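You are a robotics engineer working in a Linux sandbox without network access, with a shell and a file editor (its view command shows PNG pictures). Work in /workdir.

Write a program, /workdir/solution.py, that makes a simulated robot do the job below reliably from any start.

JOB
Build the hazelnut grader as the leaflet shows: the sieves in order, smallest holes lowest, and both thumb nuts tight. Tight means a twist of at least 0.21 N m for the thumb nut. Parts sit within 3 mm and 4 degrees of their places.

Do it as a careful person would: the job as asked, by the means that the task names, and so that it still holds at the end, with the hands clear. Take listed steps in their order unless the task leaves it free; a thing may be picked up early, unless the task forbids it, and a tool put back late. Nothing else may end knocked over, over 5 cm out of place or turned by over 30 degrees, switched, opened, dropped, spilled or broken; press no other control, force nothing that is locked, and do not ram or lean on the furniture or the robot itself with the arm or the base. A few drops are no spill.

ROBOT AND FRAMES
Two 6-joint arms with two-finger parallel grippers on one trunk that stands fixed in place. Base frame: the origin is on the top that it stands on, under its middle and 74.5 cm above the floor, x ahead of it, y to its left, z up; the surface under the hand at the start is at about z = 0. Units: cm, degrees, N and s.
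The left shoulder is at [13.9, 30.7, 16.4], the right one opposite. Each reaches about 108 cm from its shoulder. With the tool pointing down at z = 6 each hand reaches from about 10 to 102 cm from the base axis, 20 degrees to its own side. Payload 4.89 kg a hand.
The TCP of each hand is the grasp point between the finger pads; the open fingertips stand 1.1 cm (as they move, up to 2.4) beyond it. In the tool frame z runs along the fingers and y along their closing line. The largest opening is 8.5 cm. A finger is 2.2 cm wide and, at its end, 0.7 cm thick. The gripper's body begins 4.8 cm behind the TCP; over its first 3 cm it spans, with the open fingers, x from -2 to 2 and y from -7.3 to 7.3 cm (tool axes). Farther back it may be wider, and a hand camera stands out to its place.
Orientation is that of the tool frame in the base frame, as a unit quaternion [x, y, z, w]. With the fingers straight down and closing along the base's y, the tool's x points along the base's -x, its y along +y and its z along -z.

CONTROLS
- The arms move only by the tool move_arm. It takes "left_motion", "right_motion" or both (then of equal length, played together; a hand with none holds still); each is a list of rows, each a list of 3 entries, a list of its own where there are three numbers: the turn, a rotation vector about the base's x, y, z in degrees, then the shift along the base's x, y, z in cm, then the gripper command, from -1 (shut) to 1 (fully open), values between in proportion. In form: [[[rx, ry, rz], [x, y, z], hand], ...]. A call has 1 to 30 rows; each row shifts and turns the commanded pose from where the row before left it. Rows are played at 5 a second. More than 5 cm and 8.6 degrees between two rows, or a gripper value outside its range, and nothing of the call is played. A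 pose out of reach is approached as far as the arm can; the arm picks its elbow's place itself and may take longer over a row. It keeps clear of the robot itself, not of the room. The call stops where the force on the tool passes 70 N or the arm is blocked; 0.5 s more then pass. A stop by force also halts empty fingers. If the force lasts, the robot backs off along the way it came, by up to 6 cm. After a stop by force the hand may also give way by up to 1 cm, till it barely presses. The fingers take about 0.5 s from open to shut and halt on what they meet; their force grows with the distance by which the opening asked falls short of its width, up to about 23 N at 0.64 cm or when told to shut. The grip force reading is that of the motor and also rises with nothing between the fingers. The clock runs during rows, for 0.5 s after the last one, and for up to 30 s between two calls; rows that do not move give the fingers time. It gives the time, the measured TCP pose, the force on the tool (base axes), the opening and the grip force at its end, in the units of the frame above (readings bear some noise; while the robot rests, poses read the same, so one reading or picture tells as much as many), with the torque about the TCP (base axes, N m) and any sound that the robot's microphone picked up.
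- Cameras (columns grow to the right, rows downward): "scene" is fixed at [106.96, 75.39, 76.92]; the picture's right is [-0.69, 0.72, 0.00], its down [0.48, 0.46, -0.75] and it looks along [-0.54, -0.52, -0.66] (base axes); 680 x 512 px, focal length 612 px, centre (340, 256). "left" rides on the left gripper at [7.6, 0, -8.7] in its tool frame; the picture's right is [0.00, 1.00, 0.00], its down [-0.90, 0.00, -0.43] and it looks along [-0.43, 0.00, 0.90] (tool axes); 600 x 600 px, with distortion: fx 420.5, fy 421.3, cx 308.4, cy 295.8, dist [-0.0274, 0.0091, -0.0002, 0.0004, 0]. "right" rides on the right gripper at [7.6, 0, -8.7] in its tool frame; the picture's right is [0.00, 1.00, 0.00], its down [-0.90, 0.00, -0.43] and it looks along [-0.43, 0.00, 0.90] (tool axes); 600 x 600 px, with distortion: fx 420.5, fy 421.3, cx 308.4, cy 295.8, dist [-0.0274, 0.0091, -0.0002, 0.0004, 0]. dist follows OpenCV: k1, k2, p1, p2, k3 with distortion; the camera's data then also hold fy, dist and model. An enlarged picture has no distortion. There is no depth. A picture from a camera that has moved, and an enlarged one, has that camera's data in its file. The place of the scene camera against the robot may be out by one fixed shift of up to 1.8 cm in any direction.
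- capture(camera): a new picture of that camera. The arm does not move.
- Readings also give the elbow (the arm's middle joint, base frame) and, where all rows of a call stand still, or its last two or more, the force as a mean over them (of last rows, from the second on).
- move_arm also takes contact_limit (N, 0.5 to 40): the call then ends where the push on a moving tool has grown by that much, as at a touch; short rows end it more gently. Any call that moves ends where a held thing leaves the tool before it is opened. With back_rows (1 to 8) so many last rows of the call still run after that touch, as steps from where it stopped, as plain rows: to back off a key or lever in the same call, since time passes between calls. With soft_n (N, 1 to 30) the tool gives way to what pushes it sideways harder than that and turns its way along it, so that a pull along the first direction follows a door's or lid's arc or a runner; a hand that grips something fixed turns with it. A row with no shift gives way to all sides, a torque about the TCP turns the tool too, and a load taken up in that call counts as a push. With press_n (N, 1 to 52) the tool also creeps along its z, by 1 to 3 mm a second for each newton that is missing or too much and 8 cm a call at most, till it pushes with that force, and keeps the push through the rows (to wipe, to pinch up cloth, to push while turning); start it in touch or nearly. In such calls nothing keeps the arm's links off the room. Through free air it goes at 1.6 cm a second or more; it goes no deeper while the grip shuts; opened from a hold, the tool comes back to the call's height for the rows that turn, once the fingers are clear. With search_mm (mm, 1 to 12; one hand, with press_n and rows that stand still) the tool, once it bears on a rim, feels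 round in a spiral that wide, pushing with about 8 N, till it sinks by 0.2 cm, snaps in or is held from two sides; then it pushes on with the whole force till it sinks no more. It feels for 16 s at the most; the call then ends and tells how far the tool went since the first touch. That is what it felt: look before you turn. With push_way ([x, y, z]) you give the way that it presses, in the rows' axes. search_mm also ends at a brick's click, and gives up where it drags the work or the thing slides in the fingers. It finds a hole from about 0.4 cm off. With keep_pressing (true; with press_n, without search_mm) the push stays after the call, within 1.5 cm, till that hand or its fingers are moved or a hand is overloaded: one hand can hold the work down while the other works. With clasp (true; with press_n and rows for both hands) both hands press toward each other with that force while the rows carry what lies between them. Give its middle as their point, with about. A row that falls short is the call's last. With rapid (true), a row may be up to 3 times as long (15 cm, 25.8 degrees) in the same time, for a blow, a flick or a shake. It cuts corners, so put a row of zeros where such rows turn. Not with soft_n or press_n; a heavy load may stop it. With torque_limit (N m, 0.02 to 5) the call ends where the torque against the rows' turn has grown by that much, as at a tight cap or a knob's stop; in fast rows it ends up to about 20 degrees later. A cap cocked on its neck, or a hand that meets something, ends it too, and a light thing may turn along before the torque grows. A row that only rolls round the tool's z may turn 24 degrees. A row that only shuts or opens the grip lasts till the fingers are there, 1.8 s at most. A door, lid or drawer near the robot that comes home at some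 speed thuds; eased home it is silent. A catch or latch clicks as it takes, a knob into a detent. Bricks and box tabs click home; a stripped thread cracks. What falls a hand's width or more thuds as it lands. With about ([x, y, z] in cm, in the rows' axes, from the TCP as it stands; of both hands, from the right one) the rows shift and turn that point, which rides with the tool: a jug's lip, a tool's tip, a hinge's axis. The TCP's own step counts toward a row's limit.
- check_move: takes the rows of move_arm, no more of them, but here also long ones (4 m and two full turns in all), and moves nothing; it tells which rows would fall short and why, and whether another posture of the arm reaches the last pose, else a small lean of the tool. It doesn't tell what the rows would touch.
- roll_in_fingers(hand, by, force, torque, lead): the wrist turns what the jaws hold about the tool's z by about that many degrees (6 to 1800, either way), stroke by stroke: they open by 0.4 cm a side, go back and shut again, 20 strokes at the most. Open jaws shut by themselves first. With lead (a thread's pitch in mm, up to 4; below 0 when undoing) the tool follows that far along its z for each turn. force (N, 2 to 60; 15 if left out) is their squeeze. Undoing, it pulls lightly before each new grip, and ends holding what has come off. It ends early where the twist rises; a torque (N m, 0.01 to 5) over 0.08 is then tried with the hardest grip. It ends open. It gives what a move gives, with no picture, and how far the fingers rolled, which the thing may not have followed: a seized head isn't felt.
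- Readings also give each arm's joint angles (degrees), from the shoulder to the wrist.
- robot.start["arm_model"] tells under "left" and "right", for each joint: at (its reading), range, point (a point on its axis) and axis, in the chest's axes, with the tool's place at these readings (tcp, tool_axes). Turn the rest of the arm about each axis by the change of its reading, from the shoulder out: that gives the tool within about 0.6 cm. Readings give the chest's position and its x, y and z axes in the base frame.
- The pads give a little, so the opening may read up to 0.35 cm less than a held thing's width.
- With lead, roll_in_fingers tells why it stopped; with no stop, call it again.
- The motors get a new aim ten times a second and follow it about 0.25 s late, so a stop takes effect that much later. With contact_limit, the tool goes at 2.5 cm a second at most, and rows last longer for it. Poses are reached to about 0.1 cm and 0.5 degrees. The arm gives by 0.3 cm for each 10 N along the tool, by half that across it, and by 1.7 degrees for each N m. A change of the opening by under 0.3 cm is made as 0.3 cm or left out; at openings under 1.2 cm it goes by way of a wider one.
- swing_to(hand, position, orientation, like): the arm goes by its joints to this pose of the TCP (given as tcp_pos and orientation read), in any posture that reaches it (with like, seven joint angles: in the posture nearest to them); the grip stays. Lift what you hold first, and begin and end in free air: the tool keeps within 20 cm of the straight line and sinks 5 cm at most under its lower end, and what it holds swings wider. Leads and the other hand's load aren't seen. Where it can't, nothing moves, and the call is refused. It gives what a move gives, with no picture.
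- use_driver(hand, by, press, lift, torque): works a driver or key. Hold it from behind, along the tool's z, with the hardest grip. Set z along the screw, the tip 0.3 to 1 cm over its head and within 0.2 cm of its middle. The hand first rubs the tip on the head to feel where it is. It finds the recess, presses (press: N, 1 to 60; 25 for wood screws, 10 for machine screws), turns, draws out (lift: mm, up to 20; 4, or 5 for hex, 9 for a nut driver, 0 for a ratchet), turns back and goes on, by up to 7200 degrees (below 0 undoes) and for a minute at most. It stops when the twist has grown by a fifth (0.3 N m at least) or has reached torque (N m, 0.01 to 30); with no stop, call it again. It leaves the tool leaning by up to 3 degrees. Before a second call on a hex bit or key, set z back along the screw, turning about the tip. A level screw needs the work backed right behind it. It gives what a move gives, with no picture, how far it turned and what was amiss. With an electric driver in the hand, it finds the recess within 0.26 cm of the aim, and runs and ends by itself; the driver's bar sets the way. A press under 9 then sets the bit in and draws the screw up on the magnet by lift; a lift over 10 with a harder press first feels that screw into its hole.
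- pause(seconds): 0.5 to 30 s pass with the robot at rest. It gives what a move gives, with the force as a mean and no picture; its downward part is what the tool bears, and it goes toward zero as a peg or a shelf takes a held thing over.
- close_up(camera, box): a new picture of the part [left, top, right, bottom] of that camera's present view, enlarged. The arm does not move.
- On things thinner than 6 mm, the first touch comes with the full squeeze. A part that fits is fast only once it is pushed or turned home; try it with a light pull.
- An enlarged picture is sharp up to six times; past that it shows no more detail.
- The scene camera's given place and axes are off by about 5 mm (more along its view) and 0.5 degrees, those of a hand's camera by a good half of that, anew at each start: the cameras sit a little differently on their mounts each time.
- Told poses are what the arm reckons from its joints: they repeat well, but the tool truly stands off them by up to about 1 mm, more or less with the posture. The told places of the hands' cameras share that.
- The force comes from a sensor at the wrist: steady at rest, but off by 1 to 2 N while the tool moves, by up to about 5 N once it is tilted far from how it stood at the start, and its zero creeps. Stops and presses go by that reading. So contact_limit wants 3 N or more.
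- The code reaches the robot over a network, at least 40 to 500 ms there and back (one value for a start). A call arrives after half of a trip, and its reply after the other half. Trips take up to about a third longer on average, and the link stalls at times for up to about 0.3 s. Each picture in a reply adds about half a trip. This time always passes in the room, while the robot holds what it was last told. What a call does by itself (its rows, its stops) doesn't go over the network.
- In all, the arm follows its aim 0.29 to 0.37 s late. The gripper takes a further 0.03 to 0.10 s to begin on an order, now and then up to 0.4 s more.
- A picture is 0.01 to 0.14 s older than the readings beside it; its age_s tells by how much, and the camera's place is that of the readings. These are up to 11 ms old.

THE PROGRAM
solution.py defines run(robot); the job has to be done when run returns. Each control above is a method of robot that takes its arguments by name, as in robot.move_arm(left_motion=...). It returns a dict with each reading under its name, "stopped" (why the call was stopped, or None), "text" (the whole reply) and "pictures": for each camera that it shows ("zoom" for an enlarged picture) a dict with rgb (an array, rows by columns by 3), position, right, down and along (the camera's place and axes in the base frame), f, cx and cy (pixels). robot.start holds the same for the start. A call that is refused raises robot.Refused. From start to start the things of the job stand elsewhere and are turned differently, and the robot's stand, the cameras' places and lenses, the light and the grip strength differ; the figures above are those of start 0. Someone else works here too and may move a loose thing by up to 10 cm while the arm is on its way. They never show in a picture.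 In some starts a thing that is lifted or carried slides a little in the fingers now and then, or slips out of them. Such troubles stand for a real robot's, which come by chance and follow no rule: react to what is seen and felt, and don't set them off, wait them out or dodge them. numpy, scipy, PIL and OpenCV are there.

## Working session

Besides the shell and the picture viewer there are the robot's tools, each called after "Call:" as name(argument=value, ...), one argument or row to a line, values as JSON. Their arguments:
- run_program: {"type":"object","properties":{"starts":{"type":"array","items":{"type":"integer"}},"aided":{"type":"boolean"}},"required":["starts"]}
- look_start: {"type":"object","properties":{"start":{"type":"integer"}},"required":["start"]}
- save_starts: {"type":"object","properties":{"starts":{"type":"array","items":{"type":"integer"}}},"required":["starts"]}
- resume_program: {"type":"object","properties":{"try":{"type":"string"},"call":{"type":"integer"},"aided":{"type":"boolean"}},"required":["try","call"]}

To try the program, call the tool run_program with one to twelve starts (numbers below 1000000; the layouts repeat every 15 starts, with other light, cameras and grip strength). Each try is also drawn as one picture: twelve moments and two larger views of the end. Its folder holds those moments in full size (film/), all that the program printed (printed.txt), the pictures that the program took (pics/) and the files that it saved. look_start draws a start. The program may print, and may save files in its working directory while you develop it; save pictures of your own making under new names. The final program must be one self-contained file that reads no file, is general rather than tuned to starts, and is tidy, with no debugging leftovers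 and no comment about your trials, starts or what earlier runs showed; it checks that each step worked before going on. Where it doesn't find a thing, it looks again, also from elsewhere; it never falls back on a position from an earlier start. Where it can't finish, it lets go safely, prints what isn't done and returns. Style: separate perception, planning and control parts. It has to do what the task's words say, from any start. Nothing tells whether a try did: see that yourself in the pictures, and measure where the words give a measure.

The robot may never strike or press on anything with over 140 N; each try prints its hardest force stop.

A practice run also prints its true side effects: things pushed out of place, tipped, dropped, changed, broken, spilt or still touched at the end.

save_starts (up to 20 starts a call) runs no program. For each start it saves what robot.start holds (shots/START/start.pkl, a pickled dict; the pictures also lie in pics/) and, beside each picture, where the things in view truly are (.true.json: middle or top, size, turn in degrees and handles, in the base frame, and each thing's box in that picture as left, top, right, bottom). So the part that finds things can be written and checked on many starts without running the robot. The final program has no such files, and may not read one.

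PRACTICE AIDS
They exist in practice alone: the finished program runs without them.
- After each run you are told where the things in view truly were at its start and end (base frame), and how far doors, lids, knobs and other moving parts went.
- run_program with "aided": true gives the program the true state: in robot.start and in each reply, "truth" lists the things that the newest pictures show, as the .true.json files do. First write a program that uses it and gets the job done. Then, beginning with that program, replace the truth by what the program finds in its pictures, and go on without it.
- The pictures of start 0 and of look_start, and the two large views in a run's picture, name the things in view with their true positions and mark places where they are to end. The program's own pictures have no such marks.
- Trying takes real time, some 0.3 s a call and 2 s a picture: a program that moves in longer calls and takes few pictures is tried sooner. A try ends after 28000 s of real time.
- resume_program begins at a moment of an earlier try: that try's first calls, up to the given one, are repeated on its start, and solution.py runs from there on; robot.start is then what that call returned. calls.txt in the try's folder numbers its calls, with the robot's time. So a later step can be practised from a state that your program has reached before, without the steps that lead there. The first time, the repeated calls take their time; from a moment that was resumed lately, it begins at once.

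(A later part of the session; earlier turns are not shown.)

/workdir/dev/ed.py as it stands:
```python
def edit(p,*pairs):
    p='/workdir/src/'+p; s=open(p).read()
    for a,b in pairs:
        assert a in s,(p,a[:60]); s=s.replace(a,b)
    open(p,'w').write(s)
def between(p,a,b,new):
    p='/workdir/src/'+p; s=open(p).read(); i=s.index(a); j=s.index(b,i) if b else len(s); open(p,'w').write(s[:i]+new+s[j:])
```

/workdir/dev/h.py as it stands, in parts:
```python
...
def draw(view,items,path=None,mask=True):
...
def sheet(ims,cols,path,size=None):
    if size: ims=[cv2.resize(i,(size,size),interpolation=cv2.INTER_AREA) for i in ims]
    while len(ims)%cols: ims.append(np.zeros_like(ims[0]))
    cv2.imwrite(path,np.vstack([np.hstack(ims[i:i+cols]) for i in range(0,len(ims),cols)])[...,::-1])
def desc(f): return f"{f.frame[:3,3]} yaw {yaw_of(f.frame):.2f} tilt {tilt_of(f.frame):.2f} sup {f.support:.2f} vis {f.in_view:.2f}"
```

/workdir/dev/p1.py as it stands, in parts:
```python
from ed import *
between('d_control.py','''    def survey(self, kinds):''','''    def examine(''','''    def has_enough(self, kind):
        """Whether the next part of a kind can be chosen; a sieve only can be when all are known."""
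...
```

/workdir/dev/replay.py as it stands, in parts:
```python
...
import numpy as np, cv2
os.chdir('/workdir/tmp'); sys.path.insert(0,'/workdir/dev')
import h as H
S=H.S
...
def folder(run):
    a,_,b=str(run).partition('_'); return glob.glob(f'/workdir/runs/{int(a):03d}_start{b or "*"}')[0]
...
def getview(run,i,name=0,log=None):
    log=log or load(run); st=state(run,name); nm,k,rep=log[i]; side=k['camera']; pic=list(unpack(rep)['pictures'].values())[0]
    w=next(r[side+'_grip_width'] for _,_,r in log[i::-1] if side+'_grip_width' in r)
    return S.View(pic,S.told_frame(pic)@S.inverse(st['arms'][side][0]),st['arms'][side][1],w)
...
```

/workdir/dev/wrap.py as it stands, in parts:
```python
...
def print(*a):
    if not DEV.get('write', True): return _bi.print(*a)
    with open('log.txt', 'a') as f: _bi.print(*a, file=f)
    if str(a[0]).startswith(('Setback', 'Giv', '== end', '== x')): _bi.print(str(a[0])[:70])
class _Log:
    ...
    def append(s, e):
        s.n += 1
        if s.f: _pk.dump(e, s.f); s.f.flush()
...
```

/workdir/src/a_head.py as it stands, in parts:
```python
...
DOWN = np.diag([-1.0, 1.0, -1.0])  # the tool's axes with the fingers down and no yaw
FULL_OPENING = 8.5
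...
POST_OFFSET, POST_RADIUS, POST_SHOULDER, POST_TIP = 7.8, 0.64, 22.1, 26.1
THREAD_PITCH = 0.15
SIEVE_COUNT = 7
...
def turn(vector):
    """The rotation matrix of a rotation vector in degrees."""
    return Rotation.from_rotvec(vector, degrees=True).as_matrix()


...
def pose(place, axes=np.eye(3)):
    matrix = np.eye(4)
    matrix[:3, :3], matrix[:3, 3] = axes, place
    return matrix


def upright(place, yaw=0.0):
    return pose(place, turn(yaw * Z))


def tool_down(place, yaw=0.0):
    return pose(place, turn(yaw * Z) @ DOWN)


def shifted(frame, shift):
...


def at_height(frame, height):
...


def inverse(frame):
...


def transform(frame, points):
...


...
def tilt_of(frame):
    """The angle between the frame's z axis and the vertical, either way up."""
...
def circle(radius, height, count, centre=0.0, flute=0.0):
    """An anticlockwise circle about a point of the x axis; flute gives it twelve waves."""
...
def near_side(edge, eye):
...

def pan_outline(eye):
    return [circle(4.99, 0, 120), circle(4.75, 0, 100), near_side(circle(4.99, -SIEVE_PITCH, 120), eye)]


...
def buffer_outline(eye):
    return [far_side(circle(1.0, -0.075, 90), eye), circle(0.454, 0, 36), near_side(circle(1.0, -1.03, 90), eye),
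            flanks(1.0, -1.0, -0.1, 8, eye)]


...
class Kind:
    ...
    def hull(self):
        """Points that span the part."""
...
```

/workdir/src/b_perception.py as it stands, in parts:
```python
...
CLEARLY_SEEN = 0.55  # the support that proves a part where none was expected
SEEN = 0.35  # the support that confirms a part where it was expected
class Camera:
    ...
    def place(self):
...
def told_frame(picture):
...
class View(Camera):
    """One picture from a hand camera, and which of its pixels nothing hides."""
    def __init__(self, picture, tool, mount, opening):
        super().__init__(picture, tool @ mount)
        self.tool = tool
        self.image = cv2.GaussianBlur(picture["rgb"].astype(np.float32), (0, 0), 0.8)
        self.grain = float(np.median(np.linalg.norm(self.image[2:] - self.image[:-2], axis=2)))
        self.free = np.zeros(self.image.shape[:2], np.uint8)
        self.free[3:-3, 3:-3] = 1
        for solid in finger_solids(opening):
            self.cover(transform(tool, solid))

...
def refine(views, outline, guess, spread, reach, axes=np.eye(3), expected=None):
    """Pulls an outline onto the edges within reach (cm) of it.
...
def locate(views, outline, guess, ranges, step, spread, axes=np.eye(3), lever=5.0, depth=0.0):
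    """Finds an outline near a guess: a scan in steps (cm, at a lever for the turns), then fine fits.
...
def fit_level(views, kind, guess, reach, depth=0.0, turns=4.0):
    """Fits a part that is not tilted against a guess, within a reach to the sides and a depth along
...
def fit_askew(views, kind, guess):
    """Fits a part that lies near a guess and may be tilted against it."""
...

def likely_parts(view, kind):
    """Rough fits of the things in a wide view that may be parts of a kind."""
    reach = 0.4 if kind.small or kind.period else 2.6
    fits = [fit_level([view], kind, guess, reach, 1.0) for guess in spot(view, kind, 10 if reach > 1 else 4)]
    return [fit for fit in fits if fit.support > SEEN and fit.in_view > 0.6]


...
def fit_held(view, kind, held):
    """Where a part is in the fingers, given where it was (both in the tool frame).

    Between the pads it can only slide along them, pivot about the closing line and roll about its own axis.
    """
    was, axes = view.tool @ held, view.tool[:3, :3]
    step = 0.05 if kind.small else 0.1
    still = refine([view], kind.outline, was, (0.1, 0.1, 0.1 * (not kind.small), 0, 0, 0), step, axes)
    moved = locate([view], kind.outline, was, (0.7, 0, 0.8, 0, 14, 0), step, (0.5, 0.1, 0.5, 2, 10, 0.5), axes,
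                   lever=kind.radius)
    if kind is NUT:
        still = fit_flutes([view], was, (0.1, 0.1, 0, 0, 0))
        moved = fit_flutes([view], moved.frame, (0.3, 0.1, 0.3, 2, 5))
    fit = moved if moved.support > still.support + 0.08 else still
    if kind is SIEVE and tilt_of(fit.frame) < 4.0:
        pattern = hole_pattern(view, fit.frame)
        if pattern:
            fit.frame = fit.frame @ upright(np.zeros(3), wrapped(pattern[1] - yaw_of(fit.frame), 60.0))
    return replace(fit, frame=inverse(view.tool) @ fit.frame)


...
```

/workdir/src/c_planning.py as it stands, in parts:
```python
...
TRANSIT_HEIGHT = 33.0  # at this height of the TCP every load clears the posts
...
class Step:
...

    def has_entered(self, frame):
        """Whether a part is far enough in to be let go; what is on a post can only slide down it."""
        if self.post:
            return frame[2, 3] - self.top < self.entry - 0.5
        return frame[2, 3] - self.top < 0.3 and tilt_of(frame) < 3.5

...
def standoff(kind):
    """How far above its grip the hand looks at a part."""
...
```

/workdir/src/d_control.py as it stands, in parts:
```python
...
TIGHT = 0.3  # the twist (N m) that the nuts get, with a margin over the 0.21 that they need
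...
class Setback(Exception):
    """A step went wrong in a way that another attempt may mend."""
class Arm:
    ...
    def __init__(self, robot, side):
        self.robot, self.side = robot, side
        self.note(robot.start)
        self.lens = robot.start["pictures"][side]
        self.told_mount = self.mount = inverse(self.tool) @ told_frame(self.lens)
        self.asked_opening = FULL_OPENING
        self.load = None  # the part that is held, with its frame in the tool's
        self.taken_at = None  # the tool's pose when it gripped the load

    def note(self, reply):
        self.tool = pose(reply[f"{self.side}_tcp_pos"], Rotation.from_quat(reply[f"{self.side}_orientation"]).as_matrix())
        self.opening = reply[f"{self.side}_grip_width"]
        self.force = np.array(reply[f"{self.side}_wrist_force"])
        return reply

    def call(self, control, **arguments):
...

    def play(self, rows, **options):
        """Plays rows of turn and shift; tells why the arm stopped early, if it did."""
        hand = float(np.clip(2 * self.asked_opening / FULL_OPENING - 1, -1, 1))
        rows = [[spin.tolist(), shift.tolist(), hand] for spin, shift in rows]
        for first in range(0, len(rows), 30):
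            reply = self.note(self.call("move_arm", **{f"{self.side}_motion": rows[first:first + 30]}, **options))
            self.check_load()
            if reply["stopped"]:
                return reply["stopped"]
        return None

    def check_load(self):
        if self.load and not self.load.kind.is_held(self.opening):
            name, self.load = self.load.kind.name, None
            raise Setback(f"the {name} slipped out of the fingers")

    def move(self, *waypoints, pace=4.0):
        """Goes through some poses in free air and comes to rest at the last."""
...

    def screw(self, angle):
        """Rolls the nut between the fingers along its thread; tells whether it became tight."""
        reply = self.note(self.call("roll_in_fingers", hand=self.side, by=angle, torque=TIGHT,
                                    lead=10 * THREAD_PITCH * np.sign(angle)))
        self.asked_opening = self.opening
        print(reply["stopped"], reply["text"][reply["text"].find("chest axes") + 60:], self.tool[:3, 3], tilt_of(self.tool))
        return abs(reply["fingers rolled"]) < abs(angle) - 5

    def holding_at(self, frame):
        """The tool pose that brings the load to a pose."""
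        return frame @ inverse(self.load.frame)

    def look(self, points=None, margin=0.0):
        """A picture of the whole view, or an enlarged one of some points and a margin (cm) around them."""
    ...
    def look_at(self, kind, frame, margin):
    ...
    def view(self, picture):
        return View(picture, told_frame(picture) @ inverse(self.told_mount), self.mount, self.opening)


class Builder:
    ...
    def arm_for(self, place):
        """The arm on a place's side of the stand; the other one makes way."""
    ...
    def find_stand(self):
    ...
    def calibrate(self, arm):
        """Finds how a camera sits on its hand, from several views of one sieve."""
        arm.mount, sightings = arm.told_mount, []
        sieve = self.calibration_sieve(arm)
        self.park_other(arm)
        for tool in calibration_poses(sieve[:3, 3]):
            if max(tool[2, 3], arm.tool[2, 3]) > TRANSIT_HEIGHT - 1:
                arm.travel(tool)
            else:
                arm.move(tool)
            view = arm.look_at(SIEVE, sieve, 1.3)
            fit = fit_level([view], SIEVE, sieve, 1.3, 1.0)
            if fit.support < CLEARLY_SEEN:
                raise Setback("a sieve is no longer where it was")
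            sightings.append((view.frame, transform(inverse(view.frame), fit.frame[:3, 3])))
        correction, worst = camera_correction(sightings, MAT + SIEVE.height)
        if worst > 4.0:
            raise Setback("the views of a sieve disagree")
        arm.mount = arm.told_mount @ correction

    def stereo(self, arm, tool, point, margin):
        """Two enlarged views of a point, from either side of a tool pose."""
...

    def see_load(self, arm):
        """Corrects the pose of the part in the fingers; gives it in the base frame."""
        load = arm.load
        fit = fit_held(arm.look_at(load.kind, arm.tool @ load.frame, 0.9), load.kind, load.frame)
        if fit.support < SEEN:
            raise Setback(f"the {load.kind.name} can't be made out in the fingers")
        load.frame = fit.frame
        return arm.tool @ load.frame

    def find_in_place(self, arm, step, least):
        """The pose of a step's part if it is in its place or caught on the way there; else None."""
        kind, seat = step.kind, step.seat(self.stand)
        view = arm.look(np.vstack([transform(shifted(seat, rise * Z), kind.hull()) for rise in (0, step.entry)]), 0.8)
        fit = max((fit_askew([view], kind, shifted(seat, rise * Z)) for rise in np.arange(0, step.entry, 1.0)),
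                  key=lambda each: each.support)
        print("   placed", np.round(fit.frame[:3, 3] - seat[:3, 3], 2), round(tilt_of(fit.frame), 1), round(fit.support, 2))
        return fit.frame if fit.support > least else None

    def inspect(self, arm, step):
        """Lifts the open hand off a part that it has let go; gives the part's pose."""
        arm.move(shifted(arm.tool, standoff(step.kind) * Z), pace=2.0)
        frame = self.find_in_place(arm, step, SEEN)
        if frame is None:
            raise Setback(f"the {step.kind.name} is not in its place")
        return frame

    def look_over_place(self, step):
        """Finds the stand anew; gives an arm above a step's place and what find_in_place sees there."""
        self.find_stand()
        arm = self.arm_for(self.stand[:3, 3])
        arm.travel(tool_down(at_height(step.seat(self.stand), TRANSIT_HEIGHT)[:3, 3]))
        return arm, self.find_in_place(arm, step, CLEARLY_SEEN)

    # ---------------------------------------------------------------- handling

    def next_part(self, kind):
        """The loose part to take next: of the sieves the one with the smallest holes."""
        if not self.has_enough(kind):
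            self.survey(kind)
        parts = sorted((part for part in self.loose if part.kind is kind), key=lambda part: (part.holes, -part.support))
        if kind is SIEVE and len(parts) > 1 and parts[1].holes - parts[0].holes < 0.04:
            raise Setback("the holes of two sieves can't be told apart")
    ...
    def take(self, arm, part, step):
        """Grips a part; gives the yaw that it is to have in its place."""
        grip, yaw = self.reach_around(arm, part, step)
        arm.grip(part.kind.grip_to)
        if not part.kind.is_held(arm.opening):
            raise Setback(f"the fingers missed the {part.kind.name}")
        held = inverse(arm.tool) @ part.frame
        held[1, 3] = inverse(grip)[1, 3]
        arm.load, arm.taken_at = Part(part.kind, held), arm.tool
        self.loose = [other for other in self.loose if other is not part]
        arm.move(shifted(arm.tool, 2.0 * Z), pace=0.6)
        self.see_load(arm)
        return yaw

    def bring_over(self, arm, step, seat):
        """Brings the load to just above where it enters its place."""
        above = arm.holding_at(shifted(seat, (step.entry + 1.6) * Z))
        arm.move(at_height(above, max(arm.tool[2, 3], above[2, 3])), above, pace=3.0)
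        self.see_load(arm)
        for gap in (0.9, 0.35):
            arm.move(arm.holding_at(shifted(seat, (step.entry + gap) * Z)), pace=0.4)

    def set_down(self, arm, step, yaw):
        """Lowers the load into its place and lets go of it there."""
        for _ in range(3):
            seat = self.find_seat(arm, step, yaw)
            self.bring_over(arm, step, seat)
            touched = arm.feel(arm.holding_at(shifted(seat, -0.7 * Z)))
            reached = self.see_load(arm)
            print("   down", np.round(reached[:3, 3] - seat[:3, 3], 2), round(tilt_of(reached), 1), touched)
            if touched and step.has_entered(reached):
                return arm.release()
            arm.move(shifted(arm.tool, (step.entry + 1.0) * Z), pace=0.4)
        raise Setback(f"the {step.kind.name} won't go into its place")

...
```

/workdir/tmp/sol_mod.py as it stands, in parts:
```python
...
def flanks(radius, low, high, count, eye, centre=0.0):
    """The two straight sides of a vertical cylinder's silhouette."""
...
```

View /workdir/tmp/m.png

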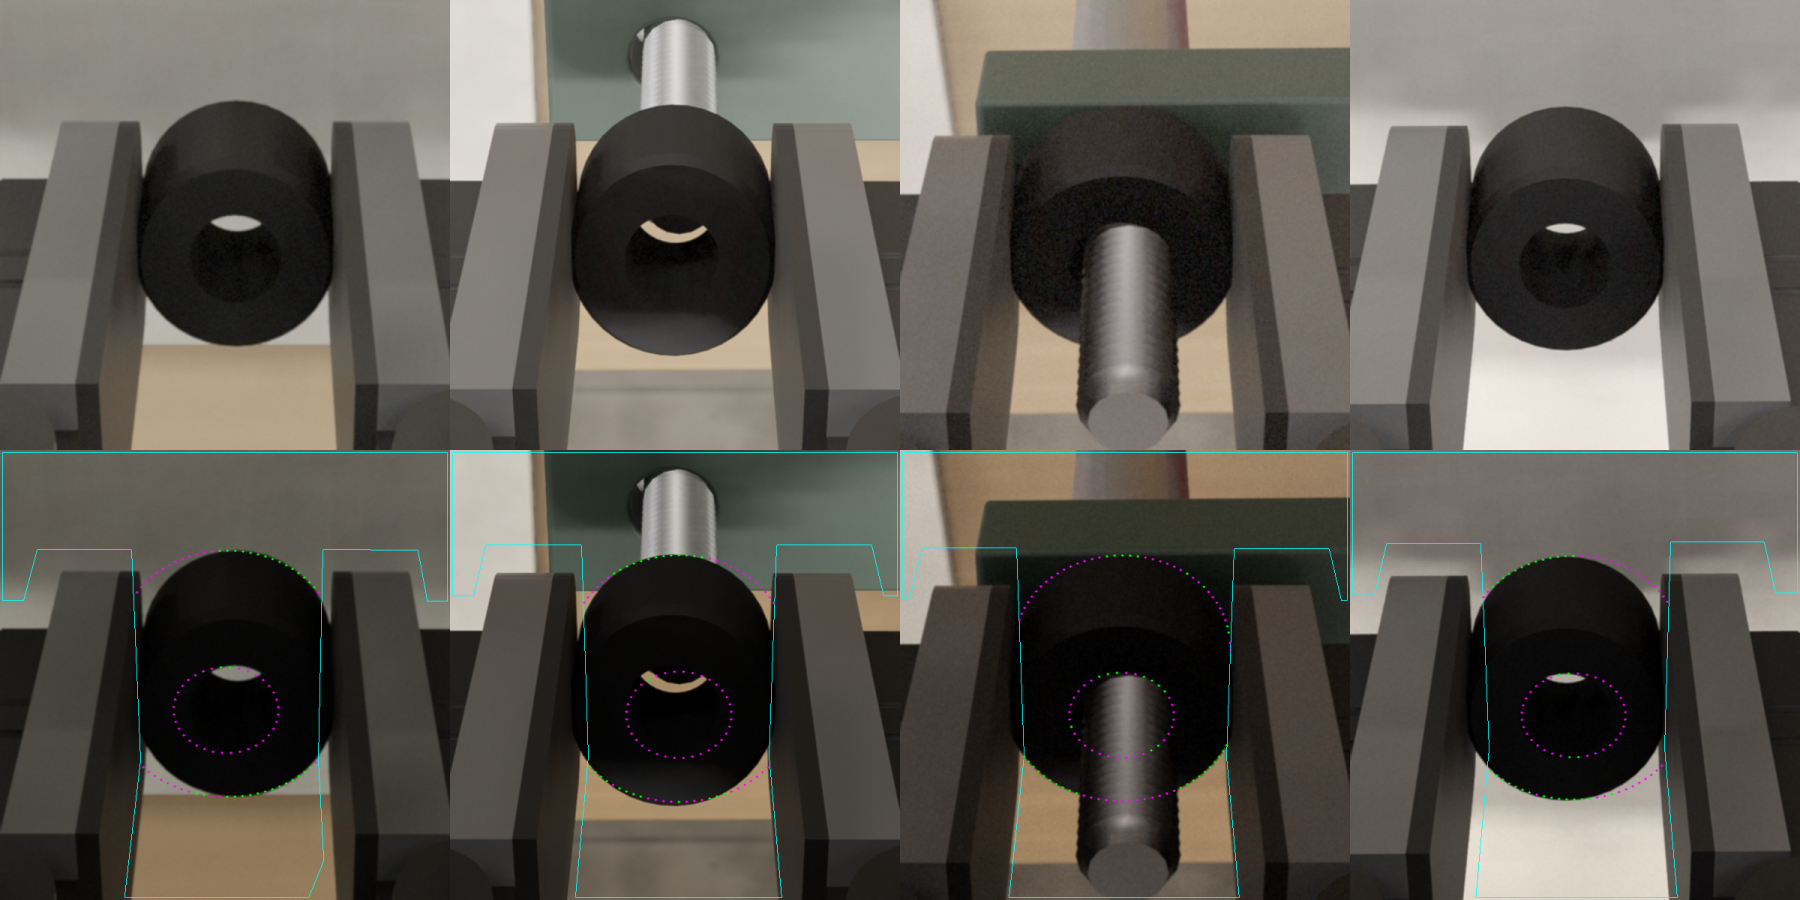

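```bash
cd /workdir/dev; cat > ../tmp/e1.py <<'E'
import sys; sys.path.insert(0,'/workdir/dev')
from ed import *
edit('a_head.py',
('THREAD_PITCH = 0.15','THREAD_PITCH = 0.125'),
('circle(0.454, 0, 36), near_side(circle(1.0, -1.03, 90), eye)','circle(0.454, 0, 18), near_side(circle(1.0, -1.03, 90), eye)'),
('''def pan_outline(eye):''','''def narrowed(outline, across, share):
    """An outline that is squeezed to a share of its width along one direction."""
    squeeze = np.eye(3) - (1 - share) * np.outer(across, across)
    return lambda eye: [edge @ squeeze for edge in outline(eye)]


def pan_outline(eye):'''))
edit('b_perception.py',
('''    still = refine([view], kind.outline, was, (0.1, 0.1, 0.1 * (not kind.small), 0, 0, 0), step, axes)
    moved = locate([view], kind.outline, was,''','''    outline = narrowed(kind.outline, held[1, :3], view.opening / kind.grip_width) if kind.grip_to else kind.outline
    still = refine([view], outline, was, (0.1, 0.1, 0.1 * (not kind.small), 0, 0, 0), step, axes)
    moved = locate([view], outline, was,'''),
('''        self.tool = tool
        self.image''','''        self.tool, self.opening = tool, opening
        self.image'''))
edit('d_control.py',
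('''        self.note(robot.start)
''','''        self.offset = np.zeros(3)  # from the TCP's reading to where the camera's told place puts it
        self.note(robot.start)
'''),
('''        self.tool = pose(reply[f"{self.side}_tcp_pos"], Rotation.from_quat(reply[f"{self.side}_orientation"]).as_matrix())
        self.opening = reply[f"{self.side}_grip_width"]
        self.force = np.array(reply[f"{self.side}_wrist_force"])
''','''        self.reading = pose(reply[f"{self.side}_tcp_pos"], Rotation.from_quat(reply[f"{self.side}_orientation"]).as_matrix())
        self.tool = shifted(self.reading, self.offset)
        self.opening = reply[f"{self.side}_grip_width"]
        self.wrist = reply[f"{self.side}_joint angles"][-1]
'''),
('''        return View(picture, told_frame(picture) @ inverse(self.told_mount), self.mount, self.opening)
''','''        self.tool = told_frame(picture) @ inverse(self.told_mount)
        self.offset = self.tool[:3, 3] - self.reading[:3, 3]
        return View(picture, self.tool, self.mount, self.opening)
'''),
('''        arm.mount, sightings = arm.told_mount, []
''','''        arm.mount, sightings, told_places = arm.told_mount, [], []
'''),
('''            sightings.append((view.frame, transform(inverse(view.frame), fit.frame[:3, 3])))
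''','''            sightings.append((view.frame, transform(inverse(view.frame), fit.frame[:3, 3])))
            told_places.append(transform(inverse(arm.reading), view.place))
'''),
('''        arm.mount = arm.told_mount @ correction
''','''        arm.told_mount = pose(np.mean(told_places, axis=0), arm.told_mount[:3, :3])
        arm.mount = arm.told_mount @ correction
'''))
between('d_control.py','    def play(self','    def check_load','''    def play(self, rows, **options):
        """Plays rows of turn and shift; tells why the arm did not get to their end, if it did not."""
        hand = float(np.clip(2 * self.asked_opening / FULL_OPENING - 1, -1, 1))
        for first in range(0, len(rows), 30):
            batch = rows[first:first + 30]
            goal = self.tool[:3, 3] + np.sum([shift for _, shift in batch], axis=0)
            motion = [[spin.tolist(), shift.tolist(), hand] for spin, shift in batch]
            reply = self.note(self.call("move_arm", **{f"{self.side}_motion": motion}, **options))
            self.check_load()
            if reply["stopped"] or np.linalg.norm(self.tool[:3, 3] - goal) > 2.0:
                return reply["stopped"] or "out of reach"
        return None

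''')
between('d_control.py','    def screw(self','    def holding_at','''    def screw(self, angle):
        """Rolls a nut between the fingers down its thread, then turns the open hand back; tells why it stopped."""
        start, wrist = self.tool, self.wrist
        reply = self.note(self.call("roll_in_fingers", hand=self.side, by=angle, torque=TIGHT, lead=10 * THREAD_PITCH))
        self.asked_opening = self.opening
        print(reply["stopped"], reply["text"][reply["text"].find("chest axes") + 60:], self.tool[:3, 3], tilt_of(self.tool))
        count = int(abs(wrist - self.wrist) / 8.0) + 1
        self.play([((wrist - self.wrist) / count * Z, np.zeros(3))] * count)
        self.move(at_height(start, self.tool[2, 3]))
        return reply

''')
between('d_control.py','    def see_load(self','    # ---------------------------------------------------------------- handling','''    def see_load(self, arm):
        """Corrects the pose of the part in the fingers; tells whether it could be made out."""
        load = arm.load
        fit = fit_held(arm.look_at(load.kind, arm.tool @ load.frame, 0.9), load.kind, load.frame)
        if fit.support > SEEN:
            load.frame = fit.frame
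        return fit.support > SEEN

    def inspect(self, arm, step):
        """Lifts the open hand off a part that it has let go; gives the part's pose."""
        arm.move(shifted(arm.tool, standoff(step.kind) * Z), pace=2.0)
        fit = fit_in_place([arm.look(step.span(self.stand), 0.8)], step.kind, step.seat(self.stand), step.entry)
        print("   placed", np.round(fit.frame[:3, 3] - step.seat(self.stand)[:3, 3], 2), round(tilt_of(fit.frame), 1), round(fit.support, 2))
        if fit.support < SEEN:
            raise Setback(f"the {step.kind.name} is not in its place")
        return fit.frame

    def look_over_place(self, step):
        """Finds the stand anew; gives an arm above a step's place and the pose of the part there, or None."""
        self.find_stand()
        arm, seat = self.arm_for(self.stand[:3, 3]), step.seat(self.stand)
        views = self.stereo(arm, tool_down(at_height(seat, TRANSIT_HEIGHT)[:3, 3]), step.span(self.stand), 0.8)
        fit, least = fit_in_place(views, step.kind, seat, step.entry), CLEARLY_SEEN
        if step.kind.spigot and self.done:  # the rim below looks much the same
            least = max(least, fit_level(views, self.done[-1].kind, self.done[-1].seat(self.stand), 0.4, 0.3).support)
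        print("   over", np.round(fit.frame[:3, 3] - seat[:3, 3], 2), round(tilt_of(fit.frame), 1), round(fit.support, 2), round(least, 2))
        return arm, fit.frame if fit.support > least else None

''')
edit('d_control.py',
('''        arm.move(shifted(arm.tool, 2.0 * Z), pace=0.6)
        self.see_load(arm)
''','''        arm.move(shifted(arm.tool, 2.0 * Z), pace=0.6)
        if not self.see_load(arm):
            raise Setback(f"the {part.kind.name} can't be made out in the fingers")
'''),
('''above, pace=3.0)
        self.see_load(arm)
''','''above, pace=3.0)
        if not self.see_load(arm):
            raise Setback(f"the {step.kind.name} can't be made out in the fingers")
'''),
('''            reached = self.see_load(arm)
''','''            seen = self.see_load(arm)
            reached = arm.tool @ arm.load.frame
'''),
('round(tilt_of(reached), 1), touched)','round(tilt_of(reached), 1), touched, seen)'))
edit('b_perception.py',('''def likely_parts(view, kind):''','''def fit_in_place(views, kind, seat, entry):
    """Fits a part that is in its seat, or caught up to some height (entry) above it."""
    return max((fit_askew(views, kind, shifted(seat, rise * Z)) for rise in np.arange(0, entry, 1.0)),
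               key=lambda fit: fit.support)


def likely_parts(view, kind):'''))
edit('c_planning.py',('''    def has_entered(self, frame):''','''    def span(self, stand):
        """Points that span the part on its way from the entry to its place."""
        return np.vstack([transform(shifted(self.seat(stand), rise * Z), self.kind.hull()) for rise in (0, self.entry)])

    def has_entered(self, frame):'''))
E
python ../tmp/e1.py; cd ..; cat > tmp/a1.py <<'E'
import sys,re; sys.path.insert(0,'/workdir/dev')
from replay import *
ims=[]
for s in (17,19,21,25):
    run=f'14_{s}'; log=load(run); out=[]
    for l in open(f'/workdir/tmp/f{s}.txt'):
        m=re.match(r'(\d+) fit_held rubber',l)
        if m:
            v=getview(run,int(m[1]),0,log)
            f=S.fit_held(v,S.BUFFER,S.pose([0,0,1.55],S.DOWN@S.turn(90*S.Z))); out.append('%s:%.2f(%.2f,%.2f,%.2f)'%(m[1],f.support,*f.frame[:3,3]))
    print(s,round(v.opening,2),*out)
    if s==25:
        ii=[i for i in range(398,412) if 'camera' in log[i][1]]; print(ii,[log[i][1] for i in ii])
        vs=[getview(run,i,0,log) for i in ii[:2]]; seat=S.upright((50.6,15.4,21.9),90)
        print(H.desc(S.fit_in_place(vs,S.LID,seat,.7)),H.desc(S.fit_level(vs,S.SIEVE,S.shifted(seat,-2*S.Z),.4,.3)))
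log=load('14_15'); vs=[getview('14_15',i,0,log) for i in (53,55)]
t=time.time(); print(H.desc(S.fit_in_place(vs,S.PAN,S.upright((45.88,15.5,4.5),90),.7)),time.time()-t)
E
python tmp/a1.py
```

```text
17 1.73 288:0.84(0.01,0.07,1.65) 336:0.87(-0.03,0.08,1.55) 383:0.81(0.05,0.07,1.62)
19 1.99 291:0.91(0.02,-0.05,1.55) 298:0.89(0.02,-0.05,1.55) 302:0.89(-0.01,-0.04,1.55) 309:0.87(-0.01,-0.04,1.55) 313:0.82(0.06,-0.04,1.47) 344:0.94(-0.02,-0.05,1.55) 351:0.87(-0.02,-0.05,1.55) 355:0.51(0.02,-0.04,1.47) 370:0.91(0.07,-0.04,1.55) 376:0.82(0.07,-0.04,1.55) 380:0.53(0.06,-0.04,1.54)
21 2.01 295:0.93(0.01,-0.03,1.55) 302:0.85(0.01,-0.03,1.55) 306:0.84(0.00,-0.03,1.55) 313:0.78(0.00,-0.03,1.55) 317:0.38(0.00,-0.03,1.55) 348:0.87(-0.08,-0.03,1.55) 355:0.85(-0.07,-0.03,1.55) 359:0.47(-0.05,-0.03,1.50) 374:0.87(-0.06,-0.03,1.55) 380:0.77(-0.06,-0.02,1.55) 384:0.46(-0.04,-0.03,1.52)
25 1.77 460:0.97(0.03,-0.09,1.44) 467:0.84(0.03,-0.09,1.44) 471:0.18(-0.01,-0.01,1.55) 486:0.92(-0.08,-0.09,1.56) 515:0.97(-0.03,-0.09,1.45) 521:0.84(-0.02,-0.09,1.44) 525:0.89(-0.02,-0.09,1.44) 532:0.87(-0.02,-0.09,1.44) 536:0.88(0.01,-0.09,1.40) 543:0.84(0.01,-0.09,1.40) 572:0.82(0.03,-0.09,1.55) 578:0.81(-0.03,-0.09,1.63)
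[402, 404, 406, 407, 408, 409] [{'camera': 'left'}, {'camera': 'left', 'box': [198, 140, 417, 358]}, {'camera': 'left', 'box': [0, 0, 600, 600]}, {'camera': 'left', 'box': [314, 47, 537, 270]}, {'camera': 'left', 'box': [45, 152, 236, 343]}, {'camera': 'left', 'box': [388, 0, 588, 200]}]
[51.181 14.899 21.308] yaw 89.92 tilt 3.09 sup 0.52 vis 1.00 [50.974 15.123 19.932] yaw 90.00 tilt 0.00 sup 0.83 vis 1.00
[45.302 15.503  5.504] yaw 90.00 tilt 0.51 sup 0.46 vis 1.00 1.4456825256347656
```

```bash
cd /workdir; python dev/replay.py 13_1 77 110 nut | cut -c1-250 | head -24; python - <<'E'
import pickle
d=pickle.load(open('/workdir/shots/0/start.pkl','rb'))
m=d['arm_model']['left']; print(m['range']); print(m['at']); print(m['axis']); print(m['point'])
E
```

```text
77 move_ l 783.2 [61.88, 38.44, 15.72] yaw -0.1 tilt 0.1 w 0.0 F [0.7, 0.9, -0.6] T [-0.15, 0.08, 0.0] stopped in row 4 (left hand): the held thing left the tool;  [('thumb nut', [61.9, 31.5, 1.5], 90.0, 0, [0.8, 2.2])]
78 move_ l 785.8 [61.86, 38.4, 32.96] yaw -0.1 tilt 0.0 w 0.0 F [0.2, 0.6, -0.5] T [-0.12, 0.0, 0.0]  [('thumb nut', [61.9, 31.5, 1.5], 90.0, 0, [0.8, 2.2])]
79 move_ l 787.8 [61.86, 38.4, 32.95] yaw -0.1 tilt 0.0 w 8.51 F [-0.1, 0.7, -0.4] T [-0.12, -0.04, 0.0]  [('thumb nut', [61.9, 31.5, 1.5], 90.0, 0, [0.8, 2.2])]
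80 move_ l 791.0 [44.04, 15.06, 38.04] yaw -0.1 tilt 0.0 w 8.51 F [0.8, 0.5, -0.5] T [-0.09, 0.09, 0.0]  [('thumb nut', [61.9, 31.5, 1.5], 90.0, 0, [0.8, 2.2])]
81 capture l  [('thumb nut', [61.9, 31.5, 1.5], 90.0, 0, [0.8, 2.2])]
82 move_ l 795.2 [47.06, 7.62, 32.94] yaw -0.1 tilt 0.0 w 8.51 F [0.4, 0.5, -0.5] T [-0.1, 0.04, 0.0]  [('thumb nut', [61.9, 31.5, 1.5], 90.0, 0, [0.8, 2.2])]
83 close_up l [240, 233, 372, 364] [('thumb nut', [61.9, 31.5, 1.5], 90.0, 0, [0.8, 2.2])]
84 move_ l 799.7 [44.02, 45.98, 38.08] yaw -0.1 tilt 0.1 w 8.51 F [0.5, -0.2, -0.7] T [0.01, 0.03, 0.01]  [('thumb nut', [61.9, 31.5, 1.5], 90.0, 0, [0.8, 2.2])]
85 close_up l [0, 170, 240, 410] [('thumb nut', [61.9, 31.5, 1.5], 90.0, 0, [0.8, 2.2])]
86 close_up l [129, 262, 249, 382] [('thumb nut', [61.9, 31.5, 1.5], 90.0, 0, [0.8, 2.2])]
87 close_up l [180, 170, 420, 410] [('thumb nut', [61.9, 31.5, 1.5], 90.0, 0, [0.8, 2.2])]
88 close_up l [348, 221, 468, 341] [('thumb nut', [61.9, 31.5, 1.5], 90.0, 0, [0.8, 2.2])]
89 close_up l [287, 270, 407, 390] [('thumb nut', [61.9, 31.5, 1.5], 90.0, 0, [0.8, 2.2])]
90 close_up l [360, 170, 600, 410] [('thumb nut', [61.9, 31.5, 1.5], 90.0, 0, [0.8, 2.2])]
91 close_up l [0, 0, 240, 240] [('thumb nut', [61.9, 31.5, 1.5], 90.0, 0, [0.8, 2.2])]
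92 close_up l [180, 0, 420, 240] [('thumb nut', [61.9, 31.5, 1.5], 90.0, 0, [0.8, 2.2])]
93 close_up l [360, 0, 600, 240] [('thumb nut', [61.9, 31.5, 1.5], 90.0, 0, [0.8, 2.2])]
94 move_ r 811.4 [41.99, -30.05, 37.98] yaw 0.0 tilt 0.1 w 8.51 F [-0.5, 1.3, 0.7] T [-0.18, -0.07, 0.02]  [('thumb nut', [61.9, 31.5, 1.5], 90.0, 0, [0.8, 2.2])]
95 move_ r 813.6 [43.98, -16.01, 38.03] yaw 0.0 tilt 0.1 w 8.51 F [-0.1, 0.7, 0.5] T [-0.12, -0.02, 0.01]  [('thumb nut', [61.9, 31.5, 1.5], 90.0, 0, [0.8, 2.2])]
96 close_up r [0, 170, 240, 410] [('thumb nut', [61.9, 31.5, 1.5], 90.0, 0, [0.8, 2.2])]
97 close_up r [180, 170, 420, 410] [('thumb nut', [61.9, 31.5, 1.5], 90.0, 0, [0.8, 2.2])]
98 close_up r [360, 170, 600, 410] [('thumb nut', [61.9, 31.5, 1.5], 90.0, 0, [0.8, 2.2])]
99 close_up r [0, 0, 240, 240] [('thumb nut', [61.9, 31.5, 1.5], 90.0, 0, [0.8, 2.2])]
100 close_up r [180, 0, 420, 240] [('thumb nut', [61.9, 31.5, 1.5], 90.0, 0, [0.8, 2.2])]
[[-170.0, 170.0], [-95.0, 112.0], [0.0, 0.0], [2.0, 164.0], [-66.0, 273.0], [-170.0, 170.0], [-175.0, 175.0]]
[-35.22, -16.91, 0.0, 112.95, 95.82, 90.03, -35.29]
[[0.0, 0.0, -1.0], [-0.5766, 0.817, 0.0], [0.0, 0.0, 0.0], [-0.5766, 0.817, 0.0], [0.5766, -0.817, 0.0], [0.817, 0.5766, -0.004], [0.0036, 0.002, 1.0]]
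[[6.0, 42.0, 0.0], [13.96, 30.73, 0.0], [13.96, 30.73, 0.0], [-3.69, 34.3, 40.67], [28.15, 56.78, 36.54], [35.48, 46.4, 36.54], [43.61, 52.15, 26.5]]
```

```bash
cd /workdir; cat > tmp/a1.py <<'E'
import sys,re; sys.path.insert(0,'/workdir/dev')
from replay import *
log=load('13_1'); st=sorted(glob.glob(folder('13_1')+'/state_*'));print(st)
nm=st[0].split('_')[-1][:-4]
ims=[np.clip(getview('13_1',i,nm,log).image,0,255).astype(np.uint8) for i in (81,85,86,87,88,89,91,92)]
H.sheet(ims,4,'/workdir/tmp/m.png',450)
for i in range(100,len(log)):
    if 'camera' in log[i][1] and log[i][1]['camera']=='left': print(i,log[i][1].get('box'),end=';')
print([t for t in log[86][2]['truth'] if t['size'][0]<5])
E
python tmp/a1.py | cut -c1-1500
```

```text
['/workdir/runs/013_start1/state_11.pkl', '/workdir/runs/013_start1/state_12.pkl', '/workdir/runs/013_start1/state_x.pkl']
103 [0, 170, 240, 410];104 [180, 170, 420, 410];105 [125, 231, 245, 351];106 [360, 170, 600, 410];107 [0, 0, 240, 240];108 [180, 0, 420, 240];109 [360, 0, 600, 240];111 [0, 170, 240, 410];112 [180, 170, 420, 410];113 [360, 170, 600, 410];114 [0, 0, 240, 240];115 [180, 0, 420, 240];116 [360, 0, 600, 240];125 [0, 170, 240, 410];126 [180, 170, 420, 410];127 [360, 170, 600, 410];128 [0, 0, 240, 240];129 [180, 0, 420, 240];130 [360, 0, 600, 240];141 [0, 170, 240, 410];142 [180, 170, 420, 410];143 [360, 170, 600, 410];144 [0, 0, 240, 240];145 [180, 0, 420, 240];146 [360, 0, 600, 240];157 None;159 [240, 231, 371, 361];161 [0, 170, 240, 410];162 [129, 263, 249, 383];163 [180, 170, 420, 410];164 [348, 222, 468, 342];165 [286, 271, 406, 391];166 [360, 170, 600, 410];167 [0, 0, 240, 240];168 [180, 0, 420, 240];169 [360, 0, 600, 240];178 [0, 170, 240, 410];179 [180, 170, 420, 410];180 [124, 231, 244, 351];181 [360, 170, 600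, 410];182 [0, 0, 240, 240];183 [180, 0, 420, 240];184 [360, 0, 600, 240];186 [0, 170, 240, 410];187 [180, 170, 420, 410];188 [360, 170, 600, 410];189 [0, 0, 240, 240];190 [180, 0, 420, 240];191 [360, 0, 600, 240];200 [0, 170, 240, 410];201 [180, 170, 420, 410];202 [360, 170, 600, 410];203 [0, 0, 240, 240];204 [180, 0, 420, 240];205 [360, 0, 600, 240];216 [0, 170, 240, 410];217 [180, 170, 420, 410];218 [360, 170, 600, 410];219 [0, 0, 240, 240];220 [180, 0, 420, 240];221 [360, 0, 600, 240];232 None;234 [240, 229, 371, 360];236 [0, 170, 240, 410];237 [129, 263, 249, 383]
```

View /workdir/tmp/m.png

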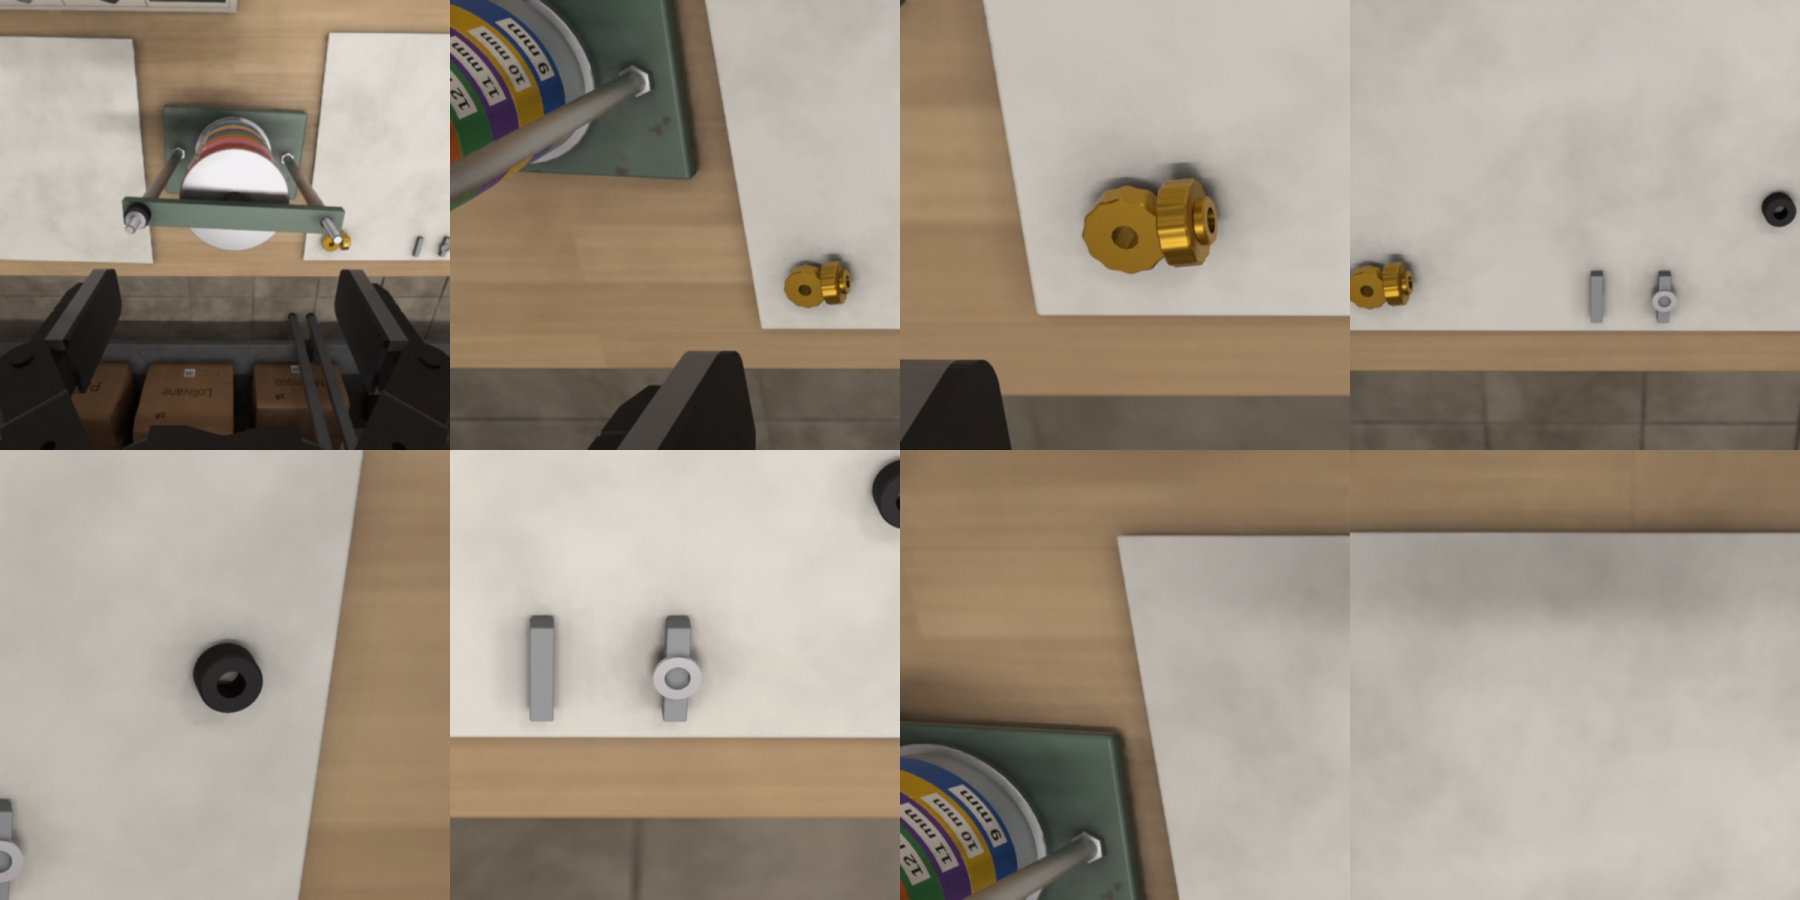

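```bash
cd /workdir; cat > tmp/fall.py <<'E'
def turned_outline(sections, bore):
    """The outline, from any side, of a bored part whose sections are rows of radius, top and bottom."""
    def solid(points):
        radius = np.hypot(points[..., 0], points[..., 1])
        return (radius > bore + 0.05) & np.any([(radius < outer - 0.05) & (points[..., 2] < top - 0.03) & (points[..., 2] > bottom + 0.03)
                                                for outer, top, bottom in sections], axis=0)

    def outline(eye):
        edges = [circle(bore, height, 16) for height in (sections[0][1], sections[-1][2])]
        for radius, top, bottom in sections:
            edges += [circle(radius, height, int(36 * radius)) for height in (top, bottom)]
            if np.hypot(*eye[:2]) > 3 * radius:
                edges.append(flanks(radius, bottom, top, int(7 * (top - bottom)), eye))
        edge = np.concatenate(edges)
        sight = (eye - edge[:, 0]) / np.linalg.norm(eye - edge[:, 0], axis=1, keepdims=True)
        return [edge[~solid(edge[:, None, 0] + np.arange(0.1, 3, 0.1)[:, None] * sight[:, None]).any(axis=1)]]
    return outline
E
cat > tmp/a1.py <<'E'
import sys,re; sys.path.insert(0,'/workdir/dev')
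from replay import *
exec(open('/workdir/tmp/fall.py').read(),S.__dict__)
log=load('13_1')
vs=[getview('13_1',i,11,log) for i in (86,105)]
print([v.place for v in vs])
ims=[]
for sec in ([(1.4,-.03,-1.17),(.83,-1.17,-1.4)],[(1.4,-.03,-1.05),(.8,-1.05,-1.4)]):
    o=S.turned_outline(sec,.435)
    best=None
    for ang in (60,70,80,90):
        R=S.turn(ang*S.X); g=S.pose(np.array([61.7,33.5,2.4])+.6*R[:,2],R)
        f=S.locate(vs,o,g,(.8,.8,.6,0,0,0),.12,(1,1,1,15,15,0),R,1.4)
        print(H.desc(f))
        if best is None or f.support>best.support: best=f
    ims+=[H.draw(v,[(o,best.frame)]) for v in vs]
ims=[cv2.resize(i[150:450,150:450],(600,600)) for i in ims]
H.sheet(ims,4,'/workdir/tmp/m.png',480)
E
python tmp/a1.py | cut -c1-1500
```

```text
[array([36.389, 46.02 , 46.94 ]), array([36.429, 14.98 , 46.89 ])]
[61.37  32.314  2.764] yaw -1.02 tilt 59.11 sup 0.16 vis 0.53
[61.514 33.581  2.326] yaw -1.21 tilt 69.41 sup 0.23 vis 0.54
[61.384 32.781  2.399] yaw 1.48 tilt 80.51 sup 0.29 vis 0.57
[61.341 32.882  2.184] yaw 1.14 tilt 87.28 sup 0.28 vis 0.56
[60.904 32.253  2.435] yaw 0.58 tilt 60.07 sup 0.18 vis 0.54
[61.246 32.707  2.687] yaw -0.72 tilt 73.39 sup 0.30 vis 0.60
[61.32  32.814  2.509] yaw 0.69 tilt 79.48 sup 0.32 vis 0.56
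[61.46  32.907  2.072] yaw 4.07 tilt 89.64 sup 0.47 vis 0.55
```

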